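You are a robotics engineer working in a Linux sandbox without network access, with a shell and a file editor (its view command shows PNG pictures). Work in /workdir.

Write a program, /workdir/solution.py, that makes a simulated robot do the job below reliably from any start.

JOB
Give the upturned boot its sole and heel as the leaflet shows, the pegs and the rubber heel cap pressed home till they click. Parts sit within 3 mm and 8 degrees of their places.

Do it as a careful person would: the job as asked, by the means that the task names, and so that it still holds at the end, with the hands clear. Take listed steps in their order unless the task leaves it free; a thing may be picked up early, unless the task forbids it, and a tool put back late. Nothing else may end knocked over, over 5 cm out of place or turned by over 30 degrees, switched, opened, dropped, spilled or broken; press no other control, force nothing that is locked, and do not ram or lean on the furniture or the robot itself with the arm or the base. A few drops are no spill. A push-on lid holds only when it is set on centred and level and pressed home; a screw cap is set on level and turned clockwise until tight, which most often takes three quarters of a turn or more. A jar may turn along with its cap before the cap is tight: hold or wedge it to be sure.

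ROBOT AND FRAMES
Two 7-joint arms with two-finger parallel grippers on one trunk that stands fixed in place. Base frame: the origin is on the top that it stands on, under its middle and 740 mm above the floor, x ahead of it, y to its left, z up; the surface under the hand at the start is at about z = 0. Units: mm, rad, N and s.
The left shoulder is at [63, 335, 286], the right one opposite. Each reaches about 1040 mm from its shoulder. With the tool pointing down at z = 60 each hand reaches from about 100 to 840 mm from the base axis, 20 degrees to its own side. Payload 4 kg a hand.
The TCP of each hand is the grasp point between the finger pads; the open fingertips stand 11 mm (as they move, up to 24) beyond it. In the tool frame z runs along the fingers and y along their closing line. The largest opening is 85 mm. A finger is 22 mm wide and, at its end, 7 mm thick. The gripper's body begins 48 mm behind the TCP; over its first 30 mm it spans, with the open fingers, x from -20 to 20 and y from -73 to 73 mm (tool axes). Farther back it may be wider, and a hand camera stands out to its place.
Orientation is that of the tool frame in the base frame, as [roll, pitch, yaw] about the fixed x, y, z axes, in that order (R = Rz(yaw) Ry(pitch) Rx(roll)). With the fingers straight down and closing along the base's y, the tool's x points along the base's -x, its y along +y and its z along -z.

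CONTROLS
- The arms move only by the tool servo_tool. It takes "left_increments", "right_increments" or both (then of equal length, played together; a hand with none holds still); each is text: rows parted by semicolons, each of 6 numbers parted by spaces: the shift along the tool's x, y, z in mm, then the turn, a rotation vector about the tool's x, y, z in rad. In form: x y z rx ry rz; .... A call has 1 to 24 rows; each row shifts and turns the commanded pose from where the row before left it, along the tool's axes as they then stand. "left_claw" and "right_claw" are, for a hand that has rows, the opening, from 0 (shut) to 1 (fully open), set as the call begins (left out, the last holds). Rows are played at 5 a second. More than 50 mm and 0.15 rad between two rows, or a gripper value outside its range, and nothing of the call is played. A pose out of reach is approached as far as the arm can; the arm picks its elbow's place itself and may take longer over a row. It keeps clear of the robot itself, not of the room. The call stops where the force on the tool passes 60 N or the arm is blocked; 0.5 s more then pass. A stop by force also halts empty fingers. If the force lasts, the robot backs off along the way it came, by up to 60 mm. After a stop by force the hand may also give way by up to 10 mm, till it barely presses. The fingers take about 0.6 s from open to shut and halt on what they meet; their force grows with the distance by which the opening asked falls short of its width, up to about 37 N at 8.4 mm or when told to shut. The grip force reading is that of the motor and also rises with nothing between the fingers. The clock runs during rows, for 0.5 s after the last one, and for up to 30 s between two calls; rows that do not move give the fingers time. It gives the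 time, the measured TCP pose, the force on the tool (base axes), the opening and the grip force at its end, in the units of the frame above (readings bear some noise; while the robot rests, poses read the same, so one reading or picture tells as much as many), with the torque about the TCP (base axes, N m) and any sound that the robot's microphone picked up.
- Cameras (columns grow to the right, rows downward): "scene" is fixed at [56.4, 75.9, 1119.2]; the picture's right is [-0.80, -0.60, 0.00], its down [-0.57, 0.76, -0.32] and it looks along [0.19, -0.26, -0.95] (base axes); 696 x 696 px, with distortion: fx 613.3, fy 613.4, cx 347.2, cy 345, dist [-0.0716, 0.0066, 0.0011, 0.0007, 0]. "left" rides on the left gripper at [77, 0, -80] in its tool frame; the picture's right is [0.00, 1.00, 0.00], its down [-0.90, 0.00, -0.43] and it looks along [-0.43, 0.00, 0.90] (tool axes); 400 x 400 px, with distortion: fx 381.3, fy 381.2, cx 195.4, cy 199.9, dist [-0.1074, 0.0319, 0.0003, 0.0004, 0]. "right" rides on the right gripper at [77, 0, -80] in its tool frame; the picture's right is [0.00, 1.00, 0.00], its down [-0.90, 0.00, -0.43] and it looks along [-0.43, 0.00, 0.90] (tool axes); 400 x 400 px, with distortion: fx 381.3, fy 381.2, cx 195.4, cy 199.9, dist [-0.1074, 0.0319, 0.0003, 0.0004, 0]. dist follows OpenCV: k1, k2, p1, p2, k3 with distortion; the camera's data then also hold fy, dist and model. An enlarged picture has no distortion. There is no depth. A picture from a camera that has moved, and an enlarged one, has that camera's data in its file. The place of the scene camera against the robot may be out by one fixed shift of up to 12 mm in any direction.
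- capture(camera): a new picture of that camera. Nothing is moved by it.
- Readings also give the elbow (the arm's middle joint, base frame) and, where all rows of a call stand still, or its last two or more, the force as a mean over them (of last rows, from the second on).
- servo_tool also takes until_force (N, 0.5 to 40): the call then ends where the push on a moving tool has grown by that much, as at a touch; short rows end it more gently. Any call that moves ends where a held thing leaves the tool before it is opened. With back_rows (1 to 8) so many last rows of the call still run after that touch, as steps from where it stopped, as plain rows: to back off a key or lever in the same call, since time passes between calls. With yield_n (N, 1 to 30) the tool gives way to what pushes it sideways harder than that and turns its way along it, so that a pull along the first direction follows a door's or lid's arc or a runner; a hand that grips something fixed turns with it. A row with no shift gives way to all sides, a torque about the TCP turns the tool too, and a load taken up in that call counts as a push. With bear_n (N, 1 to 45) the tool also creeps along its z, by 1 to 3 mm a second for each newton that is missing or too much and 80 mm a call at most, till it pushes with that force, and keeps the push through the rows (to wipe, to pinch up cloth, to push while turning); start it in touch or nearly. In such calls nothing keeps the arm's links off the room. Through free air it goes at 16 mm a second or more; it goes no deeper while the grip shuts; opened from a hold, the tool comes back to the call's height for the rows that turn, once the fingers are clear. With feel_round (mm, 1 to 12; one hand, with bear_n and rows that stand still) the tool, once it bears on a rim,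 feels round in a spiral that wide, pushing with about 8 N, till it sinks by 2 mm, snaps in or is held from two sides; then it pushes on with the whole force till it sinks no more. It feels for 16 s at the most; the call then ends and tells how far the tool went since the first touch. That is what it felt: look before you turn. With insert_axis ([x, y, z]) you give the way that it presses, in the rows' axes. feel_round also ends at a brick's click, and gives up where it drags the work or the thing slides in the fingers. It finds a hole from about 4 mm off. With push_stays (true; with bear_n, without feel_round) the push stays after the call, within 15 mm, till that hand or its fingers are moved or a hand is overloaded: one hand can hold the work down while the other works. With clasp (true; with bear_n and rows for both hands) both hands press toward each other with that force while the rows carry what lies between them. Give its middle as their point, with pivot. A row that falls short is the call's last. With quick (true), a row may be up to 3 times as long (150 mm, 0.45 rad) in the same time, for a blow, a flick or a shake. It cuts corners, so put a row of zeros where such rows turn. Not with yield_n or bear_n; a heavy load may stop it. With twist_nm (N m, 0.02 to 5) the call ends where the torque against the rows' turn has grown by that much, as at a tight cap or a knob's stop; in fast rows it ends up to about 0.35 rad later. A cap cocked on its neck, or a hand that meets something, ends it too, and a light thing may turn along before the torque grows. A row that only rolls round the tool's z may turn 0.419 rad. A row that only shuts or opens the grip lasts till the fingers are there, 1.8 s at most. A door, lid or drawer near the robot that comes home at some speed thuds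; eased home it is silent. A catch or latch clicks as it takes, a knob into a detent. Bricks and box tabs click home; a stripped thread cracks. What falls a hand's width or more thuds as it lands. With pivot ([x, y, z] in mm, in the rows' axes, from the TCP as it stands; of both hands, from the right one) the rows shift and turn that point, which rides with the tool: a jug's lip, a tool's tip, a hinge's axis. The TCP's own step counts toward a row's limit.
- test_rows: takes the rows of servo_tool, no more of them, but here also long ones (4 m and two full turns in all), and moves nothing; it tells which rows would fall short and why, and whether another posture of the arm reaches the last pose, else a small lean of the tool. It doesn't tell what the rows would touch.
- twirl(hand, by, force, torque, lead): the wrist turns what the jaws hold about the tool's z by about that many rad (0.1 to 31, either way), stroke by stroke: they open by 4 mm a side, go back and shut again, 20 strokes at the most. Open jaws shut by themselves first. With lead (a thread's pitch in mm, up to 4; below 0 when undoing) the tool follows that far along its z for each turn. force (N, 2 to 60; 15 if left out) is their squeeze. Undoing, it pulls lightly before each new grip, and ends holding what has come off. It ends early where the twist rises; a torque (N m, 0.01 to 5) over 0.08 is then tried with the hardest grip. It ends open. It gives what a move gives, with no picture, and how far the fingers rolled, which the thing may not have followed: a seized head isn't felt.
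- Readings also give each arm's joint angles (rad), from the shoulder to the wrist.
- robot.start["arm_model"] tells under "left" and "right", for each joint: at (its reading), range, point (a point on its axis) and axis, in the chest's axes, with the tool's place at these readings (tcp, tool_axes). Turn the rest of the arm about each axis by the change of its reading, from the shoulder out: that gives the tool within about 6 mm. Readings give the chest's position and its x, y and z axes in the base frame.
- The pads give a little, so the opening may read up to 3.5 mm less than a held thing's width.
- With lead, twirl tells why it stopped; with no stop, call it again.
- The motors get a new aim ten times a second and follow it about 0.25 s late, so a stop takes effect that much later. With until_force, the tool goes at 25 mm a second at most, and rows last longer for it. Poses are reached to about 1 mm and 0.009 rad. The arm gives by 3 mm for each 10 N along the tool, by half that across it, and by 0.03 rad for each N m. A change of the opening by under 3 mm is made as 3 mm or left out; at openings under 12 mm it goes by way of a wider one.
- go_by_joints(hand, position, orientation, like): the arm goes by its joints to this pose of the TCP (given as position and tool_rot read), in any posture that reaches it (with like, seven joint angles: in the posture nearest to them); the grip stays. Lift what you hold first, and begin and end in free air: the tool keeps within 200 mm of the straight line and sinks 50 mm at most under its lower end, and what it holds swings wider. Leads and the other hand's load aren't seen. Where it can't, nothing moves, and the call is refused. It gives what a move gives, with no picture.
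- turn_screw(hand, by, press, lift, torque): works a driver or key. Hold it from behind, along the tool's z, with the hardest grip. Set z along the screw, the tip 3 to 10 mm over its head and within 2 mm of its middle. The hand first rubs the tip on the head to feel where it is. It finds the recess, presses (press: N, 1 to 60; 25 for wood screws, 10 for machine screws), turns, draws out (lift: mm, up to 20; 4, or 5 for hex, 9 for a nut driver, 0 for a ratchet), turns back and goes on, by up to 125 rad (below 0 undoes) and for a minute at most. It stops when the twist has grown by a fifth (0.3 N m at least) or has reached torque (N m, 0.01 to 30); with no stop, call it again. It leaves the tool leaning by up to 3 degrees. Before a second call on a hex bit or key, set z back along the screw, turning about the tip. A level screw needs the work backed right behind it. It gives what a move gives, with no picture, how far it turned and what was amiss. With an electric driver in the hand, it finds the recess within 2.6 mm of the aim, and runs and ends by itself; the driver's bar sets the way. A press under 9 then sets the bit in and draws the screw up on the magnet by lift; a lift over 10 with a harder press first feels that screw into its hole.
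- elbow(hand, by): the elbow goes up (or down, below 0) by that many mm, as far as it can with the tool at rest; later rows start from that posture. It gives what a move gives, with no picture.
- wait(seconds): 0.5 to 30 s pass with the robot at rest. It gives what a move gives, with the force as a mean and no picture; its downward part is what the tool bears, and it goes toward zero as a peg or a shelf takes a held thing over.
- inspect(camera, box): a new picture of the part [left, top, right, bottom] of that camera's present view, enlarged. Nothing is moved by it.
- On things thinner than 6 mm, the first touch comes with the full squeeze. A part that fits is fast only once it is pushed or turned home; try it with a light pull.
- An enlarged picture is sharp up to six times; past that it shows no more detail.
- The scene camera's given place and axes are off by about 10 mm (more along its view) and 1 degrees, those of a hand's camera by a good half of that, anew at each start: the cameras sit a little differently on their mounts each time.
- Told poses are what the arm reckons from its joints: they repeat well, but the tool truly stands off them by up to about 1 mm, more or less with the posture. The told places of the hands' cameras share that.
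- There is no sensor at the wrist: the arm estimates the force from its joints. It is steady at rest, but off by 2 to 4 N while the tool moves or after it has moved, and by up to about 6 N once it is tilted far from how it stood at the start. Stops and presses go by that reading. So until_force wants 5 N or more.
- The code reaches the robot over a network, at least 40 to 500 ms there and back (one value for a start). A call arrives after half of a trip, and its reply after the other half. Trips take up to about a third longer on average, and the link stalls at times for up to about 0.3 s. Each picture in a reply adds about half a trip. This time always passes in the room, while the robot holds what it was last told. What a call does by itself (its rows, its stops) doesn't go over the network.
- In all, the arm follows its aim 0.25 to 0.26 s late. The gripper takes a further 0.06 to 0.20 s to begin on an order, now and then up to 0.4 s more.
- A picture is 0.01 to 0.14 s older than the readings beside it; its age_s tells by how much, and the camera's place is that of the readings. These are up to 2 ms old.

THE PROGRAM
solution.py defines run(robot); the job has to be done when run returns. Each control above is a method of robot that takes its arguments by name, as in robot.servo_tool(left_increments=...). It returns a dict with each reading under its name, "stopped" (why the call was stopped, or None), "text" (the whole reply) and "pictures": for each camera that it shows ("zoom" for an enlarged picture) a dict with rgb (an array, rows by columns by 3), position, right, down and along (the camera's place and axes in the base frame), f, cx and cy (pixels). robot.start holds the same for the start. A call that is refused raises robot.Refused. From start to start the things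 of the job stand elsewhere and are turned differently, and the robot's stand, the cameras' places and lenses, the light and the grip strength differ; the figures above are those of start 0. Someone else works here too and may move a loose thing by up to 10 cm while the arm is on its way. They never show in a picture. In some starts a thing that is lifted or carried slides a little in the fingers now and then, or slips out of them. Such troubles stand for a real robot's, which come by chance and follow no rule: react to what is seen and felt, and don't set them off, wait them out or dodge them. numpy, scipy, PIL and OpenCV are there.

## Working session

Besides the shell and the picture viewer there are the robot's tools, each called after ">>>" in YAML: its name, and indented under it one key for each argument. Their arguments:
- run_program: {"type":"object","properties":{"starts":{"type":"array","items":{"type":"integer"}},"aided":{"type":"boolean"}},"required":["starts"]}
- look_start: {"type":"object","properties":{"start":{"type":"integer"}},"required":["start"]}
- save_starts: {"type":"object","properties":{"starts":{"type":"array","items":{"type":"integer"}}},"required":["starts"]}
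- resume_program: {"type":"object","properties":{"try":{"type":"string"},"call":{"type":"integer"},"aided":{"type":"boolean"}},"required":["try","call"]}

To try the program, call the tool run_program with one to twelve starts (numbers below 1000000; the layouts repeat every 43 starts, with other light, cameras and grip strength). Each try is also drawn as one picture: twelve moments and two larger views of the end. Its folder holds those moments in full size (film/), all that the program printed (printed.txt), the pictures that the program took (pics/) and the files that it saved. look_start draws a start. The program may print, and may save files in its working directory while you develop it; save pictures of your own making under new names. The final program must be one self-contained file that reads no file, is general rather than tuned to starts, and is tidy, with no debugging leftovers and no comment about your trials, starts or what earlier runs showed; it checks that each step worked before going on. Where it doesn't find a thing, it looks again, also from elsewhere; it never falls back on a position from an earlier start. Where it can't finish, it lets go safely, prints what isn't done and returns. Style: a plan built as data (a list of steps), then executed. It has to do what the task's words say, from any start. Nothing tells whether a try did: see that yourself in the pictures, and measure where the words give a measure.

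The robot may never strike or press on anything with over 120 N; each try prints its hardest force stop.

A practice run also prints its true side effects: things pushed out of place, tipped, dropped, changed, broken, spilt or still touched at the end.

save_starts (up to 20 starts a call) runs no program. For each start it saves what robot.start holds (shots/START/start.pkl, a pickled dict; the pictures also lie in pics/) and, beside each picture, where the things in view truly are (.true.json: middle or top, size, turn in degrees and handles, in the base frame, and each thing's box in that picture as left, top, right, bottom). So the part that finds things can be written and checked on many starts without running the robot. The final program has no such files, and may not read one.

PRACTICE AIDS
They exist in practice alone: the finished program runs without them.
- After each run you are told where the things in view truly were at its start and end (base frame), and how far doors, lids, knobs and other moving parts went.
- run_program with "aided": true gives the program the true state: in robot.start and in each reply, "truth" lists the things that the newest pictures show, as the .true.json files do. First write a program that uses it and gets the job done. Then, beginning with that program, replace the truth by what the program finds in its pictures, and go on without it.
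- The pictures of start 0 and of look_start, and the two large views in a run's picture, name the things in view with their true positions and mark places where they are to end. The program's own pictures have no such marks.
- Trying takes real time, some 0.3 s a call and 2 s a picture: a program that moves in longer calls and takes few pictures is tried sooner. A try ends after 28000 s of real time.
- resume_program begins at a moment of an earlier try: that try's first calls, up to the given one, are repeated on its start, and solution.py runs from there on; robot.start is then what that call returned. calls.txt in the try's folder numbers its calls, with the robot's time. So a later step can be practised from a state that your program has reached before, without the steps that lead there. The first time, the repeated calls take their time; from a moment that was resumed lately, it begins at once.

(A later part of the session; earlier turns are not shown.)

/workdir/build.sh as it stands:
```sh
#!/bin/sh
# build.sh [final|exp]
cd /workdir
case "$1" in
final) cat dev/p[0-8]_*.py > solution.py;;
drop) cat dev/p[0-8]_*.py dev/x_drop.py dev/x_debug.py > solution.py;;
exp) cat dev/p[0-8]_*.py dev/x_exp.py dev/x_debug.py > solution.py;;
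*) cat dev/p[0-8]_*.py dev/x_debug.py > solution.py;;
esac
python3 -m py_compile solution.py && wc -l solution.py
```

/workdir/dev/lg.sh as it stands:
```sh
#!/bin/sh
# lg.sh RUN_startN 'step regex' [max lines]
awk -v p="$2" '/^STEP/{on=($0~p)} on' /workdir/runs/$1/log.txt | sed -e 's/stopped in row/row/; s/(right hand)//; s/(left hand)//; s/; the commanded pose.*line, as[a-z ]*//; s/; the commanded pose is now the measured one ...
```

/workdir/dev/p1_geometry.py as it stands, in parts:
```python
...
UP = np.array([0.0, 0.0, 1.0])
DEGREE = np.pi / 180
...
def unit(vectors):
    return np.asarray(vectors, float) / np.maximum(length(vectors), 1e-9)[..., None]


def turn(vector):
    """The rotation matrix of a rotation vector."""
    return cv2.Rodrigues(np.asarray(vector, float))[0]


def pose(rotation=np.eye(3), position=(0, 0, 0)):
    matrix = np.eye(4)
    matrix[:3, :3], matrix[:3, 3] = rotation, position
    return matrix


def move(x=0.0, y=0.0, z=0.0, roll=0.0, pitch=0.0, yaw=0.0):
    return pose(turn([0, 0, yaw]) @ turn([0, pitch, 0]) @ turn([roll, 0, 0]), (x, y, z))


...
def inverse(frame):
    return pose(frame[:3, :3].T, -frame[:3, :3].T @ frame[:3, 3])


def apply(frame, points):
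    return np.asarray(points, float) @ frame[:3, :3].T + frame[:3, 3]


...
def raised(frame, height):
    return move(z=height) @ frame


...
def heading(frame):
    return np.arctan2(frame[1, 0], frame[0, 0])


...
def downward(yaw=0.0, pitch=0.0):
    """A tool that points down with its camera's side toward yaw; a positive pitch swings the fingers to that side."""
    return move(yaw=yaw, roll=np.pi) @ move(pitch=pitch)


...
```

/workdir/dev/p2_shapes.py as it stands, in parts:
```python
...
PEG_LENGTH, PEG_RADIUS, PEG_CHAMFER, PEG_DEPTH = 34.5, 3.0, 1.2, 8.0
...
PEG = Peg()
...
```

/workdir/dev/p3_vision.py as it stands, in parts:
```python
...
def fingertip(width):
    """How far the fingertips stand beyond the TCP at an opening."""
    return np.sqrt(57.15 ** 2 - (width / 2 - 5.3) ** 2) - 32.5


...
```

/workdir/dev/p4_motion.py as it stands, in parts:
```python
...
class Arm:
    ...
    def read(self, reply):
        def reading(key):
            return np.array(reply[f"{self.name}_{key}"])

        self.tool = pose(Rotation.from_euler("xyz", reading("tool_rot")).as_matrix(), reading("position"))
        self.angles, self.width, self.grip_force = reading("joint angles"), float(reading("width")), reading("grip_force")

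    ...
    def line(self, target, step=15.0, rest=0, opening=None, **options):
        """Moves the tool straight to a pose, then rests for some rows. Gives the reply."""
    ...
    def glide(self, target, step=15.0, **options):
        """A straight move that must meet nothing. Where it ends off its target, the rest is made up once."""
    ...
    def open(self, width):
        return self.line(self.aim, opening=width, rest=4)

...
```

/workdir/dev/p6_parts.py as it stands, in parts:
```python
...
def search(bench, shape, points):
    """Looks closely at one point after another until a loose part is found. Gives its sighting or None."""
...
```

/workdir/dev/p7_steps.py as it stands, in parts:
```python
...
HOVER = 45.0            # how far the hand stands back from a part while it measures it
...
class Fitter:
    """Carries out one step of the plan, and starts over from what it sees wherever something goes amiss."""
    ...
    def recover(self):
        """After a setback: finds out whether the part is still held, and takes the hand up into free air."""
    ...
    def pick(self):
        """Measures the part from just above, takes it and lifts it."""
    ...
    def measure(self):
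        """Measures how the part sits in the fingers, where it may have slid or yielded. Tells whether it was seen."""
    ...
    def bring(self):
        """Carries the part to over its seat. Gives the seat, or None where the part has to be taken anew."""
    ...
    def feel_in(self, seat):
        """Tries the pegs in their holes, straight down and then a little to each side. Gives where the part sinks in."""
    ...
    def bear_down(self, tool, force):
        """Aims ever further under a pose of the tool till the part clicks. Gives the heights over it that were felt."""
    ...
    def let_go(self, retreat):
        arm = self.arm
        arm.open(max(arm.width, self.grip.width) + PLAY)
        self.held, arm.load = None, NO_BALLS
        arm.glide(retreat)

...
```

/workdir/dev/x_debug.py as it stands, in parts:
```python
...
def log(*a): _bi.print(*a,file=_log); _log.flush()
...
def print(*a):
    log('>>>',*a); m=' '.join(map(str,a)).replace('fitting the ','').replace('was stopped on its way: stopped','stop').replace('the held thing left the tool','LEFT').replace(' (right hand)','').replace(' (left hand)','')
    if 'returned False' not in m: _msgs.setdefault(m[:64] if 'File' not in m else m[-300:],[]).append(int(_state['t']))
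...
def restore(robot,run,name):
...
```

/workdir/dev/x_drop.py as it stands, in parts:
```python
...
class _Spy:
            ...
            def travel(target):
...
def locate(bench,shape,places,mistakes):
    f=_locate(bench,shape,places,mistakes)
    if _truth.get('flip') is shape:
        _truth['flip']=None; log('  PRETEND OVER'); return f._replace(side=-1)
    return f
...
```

```bash
cd /workdir && cat > dev/x_exp.py <<'EOF'
def trial(f,seat,mode,k):
    arm,step=f.arm,f.step
    tool=f.feel_in(seat)@inverse(f.held); inward=unit((arm.linkage.shoulder-tool[:3,3])[:2]); note=''
    if mode=='fast':
        arm.line(move(*0.4*7*inward,-8)@tool,k,rest=1); note='h%.1f'%(arm.tool[2,3]-tool[2,3])
    else: f.bear_down(tool,6)
    if arm.clicked: f.let_go(raised(tool,HOVER)); return 'inhand '+note
    arm.line(raised(tool,arm.tool[2,3]-tool[2,3]),2,rest=2)
    foot=raised(seat,4.5)[:3,3] if seat[2,2]>0 else raised(f.bench.boots[arm.name]@step.seat,4.5)[:3,3]
    d=unit(np.cross(arm.aim[:3,1],UP))*(1 if k%2 else -1)
    arm.line(move(*foot)@pose(turn(np.cross(UP,d)*9*DEGREE))@move(*-foot)@arm.aim,2)
    f.let_go(raised(arm.aim,35))
    r=f.bench.robot.capture(camera=arm.name); t=r.get('truth'); t=t['things'] if isinstance(t,dict) and 'things' in t else t
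    tt=[x for x in t if 'peg' in x['name'] and x['centre'][2]>100]
    note+=' lean %s'%[(x['tilt'],(np.array(x['centre'])-foot).round(1).tolist()) for x in tt][:1]+' d%s'%d[:2].round(1)
    top=apply(f.bench.boots[arm.name]@step.seat,(0,0,PEG_LENGTH))
    tool=move(*top)@downward(heading(arm.aim))@move(z=-fingertip(0)); start=move(*10*d)@tool
    arm.glide(raised(start,14),8,opening=0,rest=3)
    arm.line(move(*1.0*inward,0.5)@start,1.5)
    note+=' touch %.1f'%(arm.tool[2,3]-tool[2,3])
    arm.line(move(*1.5*inward,0.5)@tool,1.2)
    note+=' up %s'%(arm.tool-tool)[:3,3].round(1)
    shift=1.5*inward; h=arm.tool[2,3]-tool[2,3]; give0=h-0.5
    for over in np.arange(2,18,2.4):
        if arm.clicked: break
        give=max(h+over,0); shift=shift+0.4*(give-give0)*inward-0.7*(arm.tool-tool)[:2,3]
        arm.line(move(*shift,-over)@tool,1.2,until_force=20); h=arm.tool[2,3]-tool[2,3]; give0=h+over
        note+=' %s'%(arm.tool-tool)[:3,3].round(1)
    arm.line(raised(tool,HOVER),8)
    return ('PRESSED ' if arm.clicked else 'FAILED ')+note
def experiment(robot):
    b,plan=restore(robot,'060_start31','peg 1')
    f=Fitter(b,plan[0]); f.found=locate(b,PEG,[],[]); f.places=[np.zeros(3)]; f.pick(); arm=f.arm
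    for mode,k in [('slow',0),('slow',1),('fast',12),('fast',13),('fast',4),('fast',5),('slow',0),('slow',1)]:
        f.misses=0; seat=f.bring(); grasp=seat@inverse(f.held); arm.clicked=False
        out=trial(f,seat,mode,k); _bi.print(mode,k,out)
        if not arm.clicked: break
        arm.glide(raised(grasp,40),opening=15,rest=3); arm.glide(grasp,4); arm.open(0); f.held=inverse(arm.tool)@seat; arm.line(raised(grasp,30),3)
EOF
./build.sh exp
```

```text
1912 solution.py
```

>>> resume_program:
  try: "060_start31"
  call: 46
  aided: true

```text
start 31: the program ran to its end; ended at 208 s after 40 calls; force stops 0; side effects: none; picture: runs/062_start31/film.png
truly, at the start (base frame, mm): leather midsole middle [357.0, 354.0, 22.0], turned -83.0 degrees; rubber outsole middle [194.0, 203.0, 9.0], turned -9.0 degrees; brown heel lift middle [450.0, -334.0, 19.0], turned -97.0 degrees; cream heel lift middle [469.0, -165.0, 19.0], turned -97.0 degrees; red heel lift middle [459.0, -250.0, 19.0], turned -97.0 degrees; steel shank middle [370.0, -155.0, 19.0], turned -97.0 degrees; cork filler middle [360.0, -239.0, 19.0], turned -97.0 degrees; rubber heel cap middle [350.0, -323.0, 21.0], turned -97.0 degrees; leaflet middle [633.0, 58.0, 133.0], turned -90.0 degrees
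truly, at the end (base frame, mm): leather midsole middle [357.0, 354.0, 22.0], turned -83.0 degrees; rubber outsole middle [194.0, 203.0, 9.0], turned -9.0 degrees; brown heel lift middle [450.0, -334.0, 19.0], turned -97.0 degrees; cream heel lift middle [469.0, -165.0, 19.0], turned -97.0 degrees; red heel lift middle [459.0, -250.0, 19.0], turned -97.0 degrees; steel shank middle [370.0, -155.0, 19.0], turned -97.0 degrees; beech peg middle [316.0, 113.0, 146.0], turned -47.0 degrees; sole board middle [285.0, 319.0, 14.0], turned -71.0 degrees; peg block middle [155.0, -94.0, 8.0], turned -107.0 degrees; leaflet middle [633.0, 58.0, 133.0], turned -90.0 degrees; heel board middle [405.0, -245.0, 9.0], turned -97.0 degrees
slow 0 FAILED  lean [(90, [10.9, 8.9, 6.5])] d[0.7 0.7] touch -0.0 up [-1.1 -1.4 -0. ] [-1.1 -0.9 -2.9] [-1.  -0.9 -4.7] [-1.2 -1.5 -7.2] [-1.  -1.2 -9.9] [ -1.1  -1.  -12.2] [  0.2  -1.9 -14.2] [ -1.1  -1.1 -16.9]
```

```bash
cd /workdir && sed -n '/depth/,$p' runs/062_start31/log.txt | head -8 | cut -c1-150
```

```text
  depth 3.4
  r line t183 #26 [305.  103.9 172.3] err [-0.4  -0.22 -4.76  0.06 -0.01 -0.13] w6.1/20 F[-3. -2. 10.] {'until_force': 20.0}  
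  r line t184 #27 [303.9 101.9 169.9] err [ 2.02 -0.45 -6.15  0.18  0.39 -0.07] w6.1/20 F[-2.  1. 11.] {'until_force': 20.0}  
  r line t186 #28 [305.  103.9 176.1] err [ 0.01  0.07 -0.    0.06 -0.01 -0.07] w6.1/20 F[-2.  1.  2.]   
  r line t187 #29 [309.1 108.  175.7] err [-0.2  -0.03 -2.33 -0.05 -0.07 -0.02] w6.1/20 F[ 0. -3.  4.]   
  r line t188 #30 [309.1 108.  175.7] err [-0.75 -0.59 -0.32 -0.05 -0.01 -0.02] w14.7/0 F[ 0. -2.  1.] {'opening': 15.1}  
  r line t190 #31 [309.1 108.  210.7] err [-0.5   0.12  0.35 -0.05  0.11 -0.02] w14.7/0 F[-2. -1. -0.]   
  r line t192 #32 [312.2 111.1 207.9] err [-0.14 -0.4  -0.25  0.21 -0.17 -0.02] w0.0/18 F[-2. -1.  0.] {'opening': 0.0}  
```

```bash
cd /workdir && cat > /tmp/h.py <<'EOF'
import re,glob,sys
for f in sorted(glob.glob('/workdir/runs/%s_*/log.txt'%sys.argv[1])):
    L=open(f).read().split('\n'); step=None; out=[]
    for i,l in enumerate(L):
        if l.startswith('STEP'): step=l[5:].split(' call')[0]
        if l.startswith('  depth') and 'peg' in step:
            hs=[]; k=0; prev=[m for m in L[i-3:i] if 'F[' in m]; base=float(re.search(r'F\[\s*\S+\s+\S+\s+(\S+?)\]',prev[-2])[1]); g=re.search(r' w\S+/(\d+)',prev[-1])[1]
            for m in L[i+1:i+9]:
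                if "20.0" not in m: break
                e=re.search(r'err \[\s*(\S+)\s+(\S+)\s+(\S+)',m); F=re.search(r'F\[\s*\S+\s+\S+\s+(\S+?)\]',m)
                hs.append('%.1f%s'%(-float(e[3]),'*' if 'snap' in m else '')); k+=1
            out.append('g%s '%g+' '.join(hs))
    print(f.split('/')[-2][9:],' | '.join(out[:3]))
EOF
python3 /tmp/h.py 059;python3 /tmp/h.py 060; cat > dev/x_exp.py <<'EOF'
def experiment(robot):
    b,plan=restore(robot,'060_start31','peg 1')
    f=Fitter(b,plan[0]); f.found=locate(b,PEG,[],[]); f.places=[np.zeros(3)]; f.pick(); arm=f.arm; slot=f.found.pose; g0=slot@inverse(f.held)
    for mode,k,depth in [('fast',14,8),('fast',4,8),('quick',30,10),('fast',2,8),('fast',14,10),('quick',30,8)]:
        f.misses=0; seat=f.bring(); grasp=seat@inverse(f.held); arm.clicked=False
        tool=f.feel_in(seat)@inverse(f.held); inward=unit((arm.linkage.shoulder-tool[:3,3])[:2])
        r=arm.line(move(*0.4*7*inward,-depth)@tool,k,rest=1,**({'quick':True} if mode=='quick' else {}))
        _bi.print(mode,k,depth,arm.clicked,(arm.tool-tool)[:3,3].round(1),r[arm.name+'_ft_force'],r['stopped'])
        arm.line(raised(tool,arm.tool[2,3]-tool[2,3]),2,rest=2); slid=tool[2,3]-arm.tool[2,3]+4
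        if arm.clicked:
            arm.open(15); arm.glide(grasp,4); arm.open(0); f.held=inverse(arm.tool)@seat; arm.line(raised(grasp,30),3)
        else:
            arm.line(raised(tool,30),3); f.measure(); t=slot@inverse(f.held); t=g0@move(0,0,0); t[:2,3]+=(slot-(t@f.held))[:2,3]
            arm.travel(raised(t,30)); arm.line(raised(t,0),2,until_force=6); arm.open(15); arm.line(g0); arm.open(0); f.held=inverse(arm.tool)@slot; arm.line(raised(g0,45),8)
EOF
./build.sh exp
```

```text
12 g25 4.4 6.2 6.6 3.9* | g25 4.9 6.5 8.4 6.0* | g25 6.2 7.8 9.7 6.9 5.4*
16 g35 4.3 6.1 4.8* | g36 4.9 3.9* | g35 4.3 6.4 5.0*
17 g42 5.0 6.6 5.7* | g42 4.6 6.6 5.1* | g42 5.8 8.4 11.1 13.4 15.1 16.1
19 g27 4.7 6.5 8.4 7.0* | g27 5.0 3.6* | g27 5.5 6.5 8.2 7.0*
2 g32 4.3 3.9* | g32 4.5 4.0* | g32 4.2 6.0 7.9 6.6*
21 g26 4.9 6.9 8.9 7.4* | g26 5.2 7.1 9.1 7.8* | g27 1.3 1.4*
23 g42 3.7 5.8 4.5* | g42 4.3 6.3 5.2* | g42 5.0 7.2 5.6*
28 g21 4.8 6.2 7.7 5.0* | g21 4.2 6.4 6.7 5.1* | g21 4.2 5.3 4.0*
29 g31 4.8 6.7 5.5* | g31 4.5 6.4 5.4* | g31 4.1 2.9*
30 g30 5.1 6.3 8.2 6.8* | g30 4.8 6.5 8.4 7.2* | g30 5.4 7.0 8.7 7.3*
4 g32 4.5 6.4 5.0* | g32 4.6 6.5 5.4* | g32 5.1 3.7*
9 g38 5.3 6.6 8.5 7.1* | g38 5.0 6.7 8.7 7.3* | g38 4.9 6.8 5.2*
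31 g20 4.4 6.0 6.2 5.5 6.7 6.5 | g20 3.9 4.6 5.1 5.1 4.7 6.9 | g20 4.6 4.9 5.0 5.1 5.6 8.0
32 g42 3.6 5.5 4.6* | g42 4.5 3.0* | g42 
34 g23 5.3 6.1 7.9 6.8* | g24 5.2 6.4 8.4 6.5* | g23 5.4 6.5 8.4 6.6*
35 g37 5.3 4.0* | g37 4.8 3.5* | g37 4.9 4.0*
1888 solution.py
```

>>> resume_program:
  try: "060_start31"
  call: 46

```text
start 31: the program ran to its end; ended at 175 s after 18 calls; force stops 0; side effects: none; picture: runs/063_start31/film.png
truly, at the start (base frame, mm): leather midsole middle [357.0, 354.0, 22.0], turned -83.0 degrees; rubber outsole middle [194.0, 203.0, 9.0], turned -9.0 degrees; brown heel lift middle [450.0, -334.0, 19.0], turned -97.0 degrees; cream heel lift middle [469.0, -165.0, 19.0], turned -97.0 degrees; red heel lift middle [459.0, -250.0, 19.0], turned -97.0 degrees; steel shank middle [370.0, -155.0, 19.0], turned -97.0 degrees; cork filler middle [360.0, -239.0, 19.0], turned -97.0 degrees; rubber heel cap middle [350.0, -323.0, 21.0], turned -97.0 degrees; leaflet middle [633.0, 58.0, 133.0], turned -90.0 degrees
truly, at the end (base frame, mm): leather midsole middle [357.0, 354.0, 22.0], turned -83.0 degrees; rubber outsole middle [194.0, 203.0, 9.0], turned -9.0 degrees; brown heel lift middle [450.0, -334.0, 19.0], turned -97.0 degrees; cream heel lift middle [469.0, -165.0, 19.0], turned -97.0 degrees; red heel lift middle [459.0, -250.0, 19.0], turned -97.0 degrees; steel shank middle [370.0, -155.0, 19.0], turned -97.0 degrees; cork filler middle [360.0, -239.0, 19.0], turned -97.0 degrees; beech peg middle [163.0, -71.0, 19.0], turned -15.0 degrees; beech peg middle [154.0, -95.0, 21.0], turned -107.0 degrees; beech peg middle [143.0, -133.0, 21.0], turned -107.0 degrees; rubber heel cap middle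 [350.0, -323.0, 21.0], turned -97.0 degrees; peg block middle [154.0, -95.0, 8.0], turned -107.0 degrees; heel board middle [405.0, -245.0, 9.0], turned -97.0 degrees; sole board middle [285.0, 319.0, 14.0], turned -71.0 degrees
4, in g
    try: return f(self,target,*a,**k)
                ~^^^^^^^^^^^^^^^^^^^^
  File "solution.py", line 830, in travel
    raise Trouble(f"the {self.name} arm was stopped on its way: {reply['stopped']}")
<run_path>.Trouble: the right arm stop: LEFT; the commanded pose is now the measured one
 @174
```

```bash
cd /workdir && cat > dev/x_exp.py <<'EOF'
def fetch(f):
    for _ in range(4):
        try:
            f.recover()
            if f.held is None:
                f.found=locate(f.bench,PEG,[],[]); f.places=[np.zeros(3)]; f.pick(); f.slot=f.found.pose; f.g0=f.slot@inverse(f.held)
            f.misses=0; return f.bring()
        except Trouble as t: print(t)
def experiment(robot):
    b,plan=restore(robot,'060_start31','peg 1')
    f=Fitter(b,plan[0])
    for mode,k,depth in [('fast',14,8),('fast',4,8),('quick',30,10),('fast',2,8),('fast',14,10),('quick',30,8)]:
        seat=fetch(f); arm=f.arm; grasp=seat@inverse(f.held); arm.clicked=False; slot,g0=f.slot,f.g0
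        tool=f.feel_in(seat)@inverse(f.held); inward=unit((arm.linkage.shoulder-tool[:3,3])[:2])
        r=arm.line(move(*0.4*7*inward,-depth)@tool,k,rest=1,**({'quick':True} if mode=='quick' else {}))
        _bi.print(arm.name,mode,k,depth,arm.clicked,(arm.tool-tool)[:3,3].round(1),r[arm.name+'_ft_force'],r['stopped'])
        arm.line(raised(tool,arm.tool[2,3]-tool[2,3]),2,rest=2)
        if arm.clicked:
            arm.open(15); arm.glide(grasp,4); arm.open(0); f.held=inverse(arm.tool)@seat; arm.line(raised(grasp,30),3)
        else:
            arm.line(raised(tool,30),3); f.measure(); t=g0.copy(); t[:2,3]+=(slot-(t@f.held))[:2,3]
            arm.travel(raised(t,30)); arm.line(raised(t,0),2,until_force=6); arm.open(15); arm.line(g0); arm.open(0); f.held=inverse(arm.tool)@slot; arm.line(raised(g0,45),8)
EOF
./build.sh exp
```

```text
1896 solution.py
```

>>> resume_program:
  try: "060_start31"
  call: 46

```text
start 31: the program ran to its end; ended at 314 s after 104 calls; force stops 0; side effects: peg is still touched; picture: runs/064_start31/film.png
truly, at the start (base frame, mm): leather midsole middle [357.0, 354.0, 22.0], turned -83.0 degrees; rubber outsole middle [194.0, 203.0, 9.0], turned -9.0 degrees; brown heel lift middle [450.0, -334.0, 19.0], turned -97.0 degrees; cream heel lift middle [469.0, -165.0, 19.0], turned -97.0 degrees; red heel lift middle [459.0, -250.0, 19.0], turned -97.0 degrees; steel shank middle [370.0, -155.0, 19.0], turned -97.0 degrees; cork filler middle [360.0, -239.0, 19.0], turned -97.0 degrees; rubber heel cap middle [350.0, -323.0, 21.0], turned -97.0 degrees; leaflet middle [633.0, 58.0, 133.0], turned -90.0 degrees
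truly, at the end (base frame, mm): leather midsole middle [357.0, 354.0, 22.0], turned -83.0 degrees; rubber outsole middle [194.0, 203.0, 9.0], turned -9.0 degrees; brown heel lift middle [450.0, -334.0, 19.0], turned -97.0 degrees; cream heel lift middle [469.0, -165.0, 19.0], turned -97.0 degrees; red heel lift middle [459.0, -250.0, 19.0], turned -97.0 degrees; steel shank middle [370.0, -155.0, 19.0], turned -97.0 degrees; beech peg middle [305.0, 104.0, 182.0], turned -165.0 degrees; sole board middle [285.0, 319.0, 14.0], turned -71.0 degrees; peg block middle [155.0, -94.0, 8.0], turned -107.0 degrees; leaflet middle [633.0, 58.0, 133.0], turned -90.0 degrees; heel board middle [405.0, -245.0, 9.0], turned -97.0 degrees
right fast 14 8 False [-0.1 -0.2 -2.6] [-1.8, -0.5, 11.9] None
right fast 4 8 False [-0.1 -0.2 -0.8] [-0.4, 2.1, 12.6] None
right quick 30 10 True [-0.3 -0.3 -5.8] [-0.5, 0.2, 8.2] None
right fast 2 8 True [-0.   0.  -1.5] [1.1, 0.8, 9.3] None
right fast 14 10 True [-0.2 -0.4 -4.6] [0.9, 2.6, 8.6] None
right quick 30 8 True [ 0.3  0.  -2.7] [0.8, -1.0, 11.0] None
```

```bash
cd /workdir; dev/lg.sh 059_start21 'peg 1' 140 150 | sed -n '/left the tool/,$p' | grep -vE 'w8[45]\.|sup 0.[0-6]' | head -64
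```

```text
 r travel t154 #57 [305.2 204.5 201.8] err [-215.81 -58.48 3.92 0.17 0.04 -18.01] w0.0/22 F[-1. -1. 0.] stopped : the held thing left the tool heard: 
>>> fitting the peg 1: the right arm was stopped on its way: stopped : the held thing left the tool
 r travel t159 #59 [ 250.8 -139.1 330. ] err [-0.17 0.14 -0.3 0.21 0.17 0.02] w0.0/23 F[ 0. -0. -3.] 
 r travel t166 #62 [ 320.7 -260.1 330. ] err [ 0.24 0.25 -0.1 0.02 -0. -0.01] w0.0/23 F[-1. -2. -1.] 
 fit25 PEG p[28] (125.29 35.17 -1.75 | -179.45 89.78 -167.69) sup 0.79 moved [ 4.81 1.96 -0.83 0.24 0.22 -0. ]
 fit30 PEG p[29] (125.27 35.09 -2.16 | 179.65 89.39 -168.03) sup 0.94 moved [ 0.53 0.1 -0.03 -0.56 0.38 0. ]
 grip left (-20.10 0.00 29.25 | 180.00 -90.00 0.00) pitch 0 cost 0.0 side 1 cpu 0.1
 l line t177 #67 [155.1 39.7 69.7] err [ 0.05 -0.25 -0.08 -0.04 0.09 -0.17] w14.8/0 F[1. 1. 1.] {'opening': 15.0} 
 fit31 PEG p[29, 30] (125.44 33.43 1.99 | 0.27 89.91 12.29) sup 0.96 moved [ 0.15 0.07 -0.39 0.3 -0.69 -0. ]
 l line t179 #69 [154. 39.5 48.6] err [-0.05 -0.2 -0.18 0.21 -0.09 0.05] w14.8/0 F[1. 2. 2.] u15 
 l line t183 #70 [154. 39.5 20.6] err [-0.1 0.4 -3.68 0.09 -0.09 0.05] w14.8/0 F[2. 1. 2.] u8 row 14 : FORCE
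 l line t185 #71 [154. 39.5 24.3] err [-0.1 0.4 -0.1 0.09 -0.09 0.05] w5.5/27 F[2. 2. 2.] {'opening': 3.0} 
 l line t187 #72 [154. 39.5 69.3] err [ 0.24 -0.24 0.2 0.09 -0.09 0.05] w5.5/26 F[1. 0. 1.] 
>>> refused
 REFUSED the left arm refused a move: it found no way there; nothing moved (153.70 39.60 190.80 | -179.97 0.00 11.97) [ 1.28 0.15 0.03 2.11 -0.01 0.88
 l line t191 #75 [167.3 57. 181.1] err [ 0.03 -0.37 -0.46 -0.03 -0.11 0.07] w5.5/26 F[ 0. -2. 1.] 
 l line t192 #76 [177.8 74. 173.4] err [-0.58 -0.08 -0.27 -0.26 -0.25 0.2 ] w5.5/26 F[ 0. -1. 1.] 
 l line t194 #77 [185.8 89.7 167.8] err [ 0.05 0.02 0.12 -0.07 -0.14 -0.02] w5.5/26 F[0. 1. 0.] 
 l line t195 #78 [191.9 103.7 164.3] err [-0.57 0.2 -0.08 -0.26 0.02 -0.33] w5.5/26 F[1. 1. 1.] 
 l line t196 #79 [197.1 115.6 162.8] err [ 0.1 -0.06 -0.08 -0.2 -0.13 -0.24] w5.5/26 F[-1. -0. -2.] 
 l line t198 #80 [202. 125.6 163.2] err [ 0.12 0.3 0.01 -0.06 -0.02 -0.02] w5.5/26 F[-0. -1. -1.] 
 l line t199 #81 [207.6 133.8 165.4] err [-0.09 -0.36 -0.1 0.09 -0.01 0.15] w5.5/27 F[-1. -4. -2.] 
 l line t200 #82 [214.6 140.8 169.2] err [ 0.5 0.55 0.26 -0.27 0.21 -0.01] w5.5/27 F[ 2. -3. -1.] 
 l line t202 #83 [223.5 147.1 174.4] err [ 0.03 0.01 -0.31 -0.27 0.27 -0.04] w5.5/27 F[ 0. -2. -2.] 
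 l line t203 #84 [234.6 153.6 180.9] err [ 0.03 0.46 0.52 -0.11 0.22 0.2 ] w5.5/26 F[-1. -2. -2.] 
 l line t204 #85 [248.1 161.2 188.3] err [-0.12 -0.13 -0.18 0.15 0.39 0.08] w5.5/26 F[-2. -3. -4.] 
 l line t206 #86 [263.9 170.7 196.4] err [ 0.29 0.52 0.43 0.21 -0.15 0.11] w5.5/26 F[-1. -4. -2.] 
 l line t207 #87 [281.6 183.2 204.9] err [-0.05 -0.38 0.18 -0.04 -0.04 0.1 ] w5.5/27 F[-1. -4. -1.] 
 l line t209 #88 [300.5 199.4 213.5] err [-0.46 -0.48 0.15 -0.05 0.06 0.13] w2.5/0 F[-2. -4. -3.] row 4 : the held thing left the tool heard: thud
 l travel t209 #88 [319.7 220. 191.9] err [ 21.07 -1.26 28.26 -5.84 -6.9 -16.18] w2.5/0 F[-2. -4. -3.] row 4 : the held thing left the tool heard: thu
>>> fitting the peg 1: the left hand was stopped on its way: row 4 : the held thing left the tool
 l travel t214 #90 [331.9 196.2 219.7] err [ 0.12 -0.15 0.3 -0.2 0.11 -0.01] w2.5/0 F[-1. -2. -2.] 
 fit35 PEG p[33] (229.32 216.53 144.86 | 0.48 -0.72 12.00) sup 0.74 moved [ 0.16 2.05 -0.36 0.48 -0.72 0. ]
 fit36 PEG p[33] (229.89 216.04 146.44 | 0.50 -0.69 12.00) sup 0.76 moved [-2.01 4.45 1.22 0.5 -0.69 0. ]
 fit37 PEG p[33] (228.87 216.93 143.56 | -0.25 -0.84 60.00) sup 0.74 moved [ 0.87 -1.43 -1.66 -0.25 -0.84 0. ]
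 r travel t234 #97 [243. 190. 98.7] err [-0.04 0.54 0.6 0.03 0. -0.17] w0.0/22 F[-1. -3. 1.] 
 fit38 PEG_BLOCK p[35] (146.45 -27.52 -0.21 | 0.00 -0.11 126.34) sup 0.99 moved [-0.36 0.01 -0.21 0. -0.11 0.34]
 fit39 PEG_BLOCK p[36] (146.53 -27.54 -0.34 | 0.04 -0.52 126.31) sup 0.99 moved [-0.18 -0.06 -0.14 0.04 -0.42 -0.03]
 grip right (0.00 0.00 38.60 | 180.00 0.00 -60.00) pitch 0 cost 0.0 side 1 cpu 0.4
 r line t249 #104 [147.1 -28.1 87.3] err [-0.25 0.05 -0.04 0.02 0.29 0.18] w15.6/0 F[ 1. -0. -1.] {'opening': 15.0} 
 fit40 PEG p[37] (146.43 -27.60 3.63 | -0.07 -0.01 126.31) sup 1.00 moved [ 0.21 0.15 -0.02 -0.11 0.51 0. ]
 r line t251 #106 [146.4 -27.7 66.2] err [-0.06 -0.27 0.24 0.23 0.16 0.24] w15.6/0 F[ 0. -2. -2.] u15 
 r line t255 #107 [146.4 -27.6 38.2] err [-0.13 -0.37 -2.16 0.11 0.16 0.24] w15.6/0 F[-1. -3. 1.] u8 row 14 : FORCE
 r line t256 #108 [146.4 -27.6 40.4] err [-0.13 -0.37 -0. 0.23 0.16 0.24] w6.1/26 F[-1. -3. 0.] {'opening': 0.0} 
 r line t258 #109 [146.4 -27.6 85.4] err [-0.23 -0.11 -0.1 0.23 0.16 0.24] w6.1/26 F[-0. -2. 0.] 
 fit41 PEG p[38] (146.35 -28.15 49.02 | -0.01 -0.01 126.30) sup 1.00 moved [-0.12 0.42 0.28 0.06 0. -0. ]
 r travel t264 #112 [305.3 204.8 199.7] err [ 0.53 -0.07 -0.2 0.12 0.02 0.11] w6.1/26 F[-1. -4. -1.] 
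 fit42 PEG p[39] (305.35 205.19 163.39 | 0.06 -0.20 119.77) sup 1.00 moved [ 0.26 0.05 -0.03 0.02 -0.09 -0. ]
 r line t266 #114 [305.4 204.6 182.7] err [ 0.31 -0. 0.53 0.09 0.04 0.12] w6.1/26 F[-1. -2. 0.] u10 
 r line t268 #115 [305.4 204.6 172.7] err [-0.22 0.43 -4.37 0.09 0.04 0.06] w6.1/26 F[-3. -5. 5.] u8 
 depth 2.6
 r line t270 #116 [305.4 204.6 170.7] err [-0.36 0.39 -4.87 0.09 0.1 0.06] w6.1/26 F[-3. -6. 7.] u20 
 r line t271 #117 [304.4 202.4 168.3] err [ 2.08 0.24 -6.86 0.2 0.39 0.06] w6.1/27 F[-2. -4. 9.] u20 
 r line t272 #118 [304.2 201.8 165.9] err [ 2.7 0.08 -8.86 0.08 0.5 0.17] w6.1/26 F[-1. -4. 10.] u20 
 r line t274 #119 [303.9 201.2 163.5] err [ 3. 0.22 -7.36 0.2 0.73 0.06] w6.1/26 F[-1. -2. 10.] u20 heard: snap
 r line t276 #120 [303.9 201.2 163.5] err [ 3. 0.22 -7.26 0.2 0.73 0.06] w14.8/0 F[-1. -3. -0.] {'opening': 15.1} 
 r line t277 #121 [303.9 201.2 208.5] err [ 0.09 -0.16 -0.47 0.09 -0.01 0.12] w14.8/0 F[-1. -3. -1.] 
```

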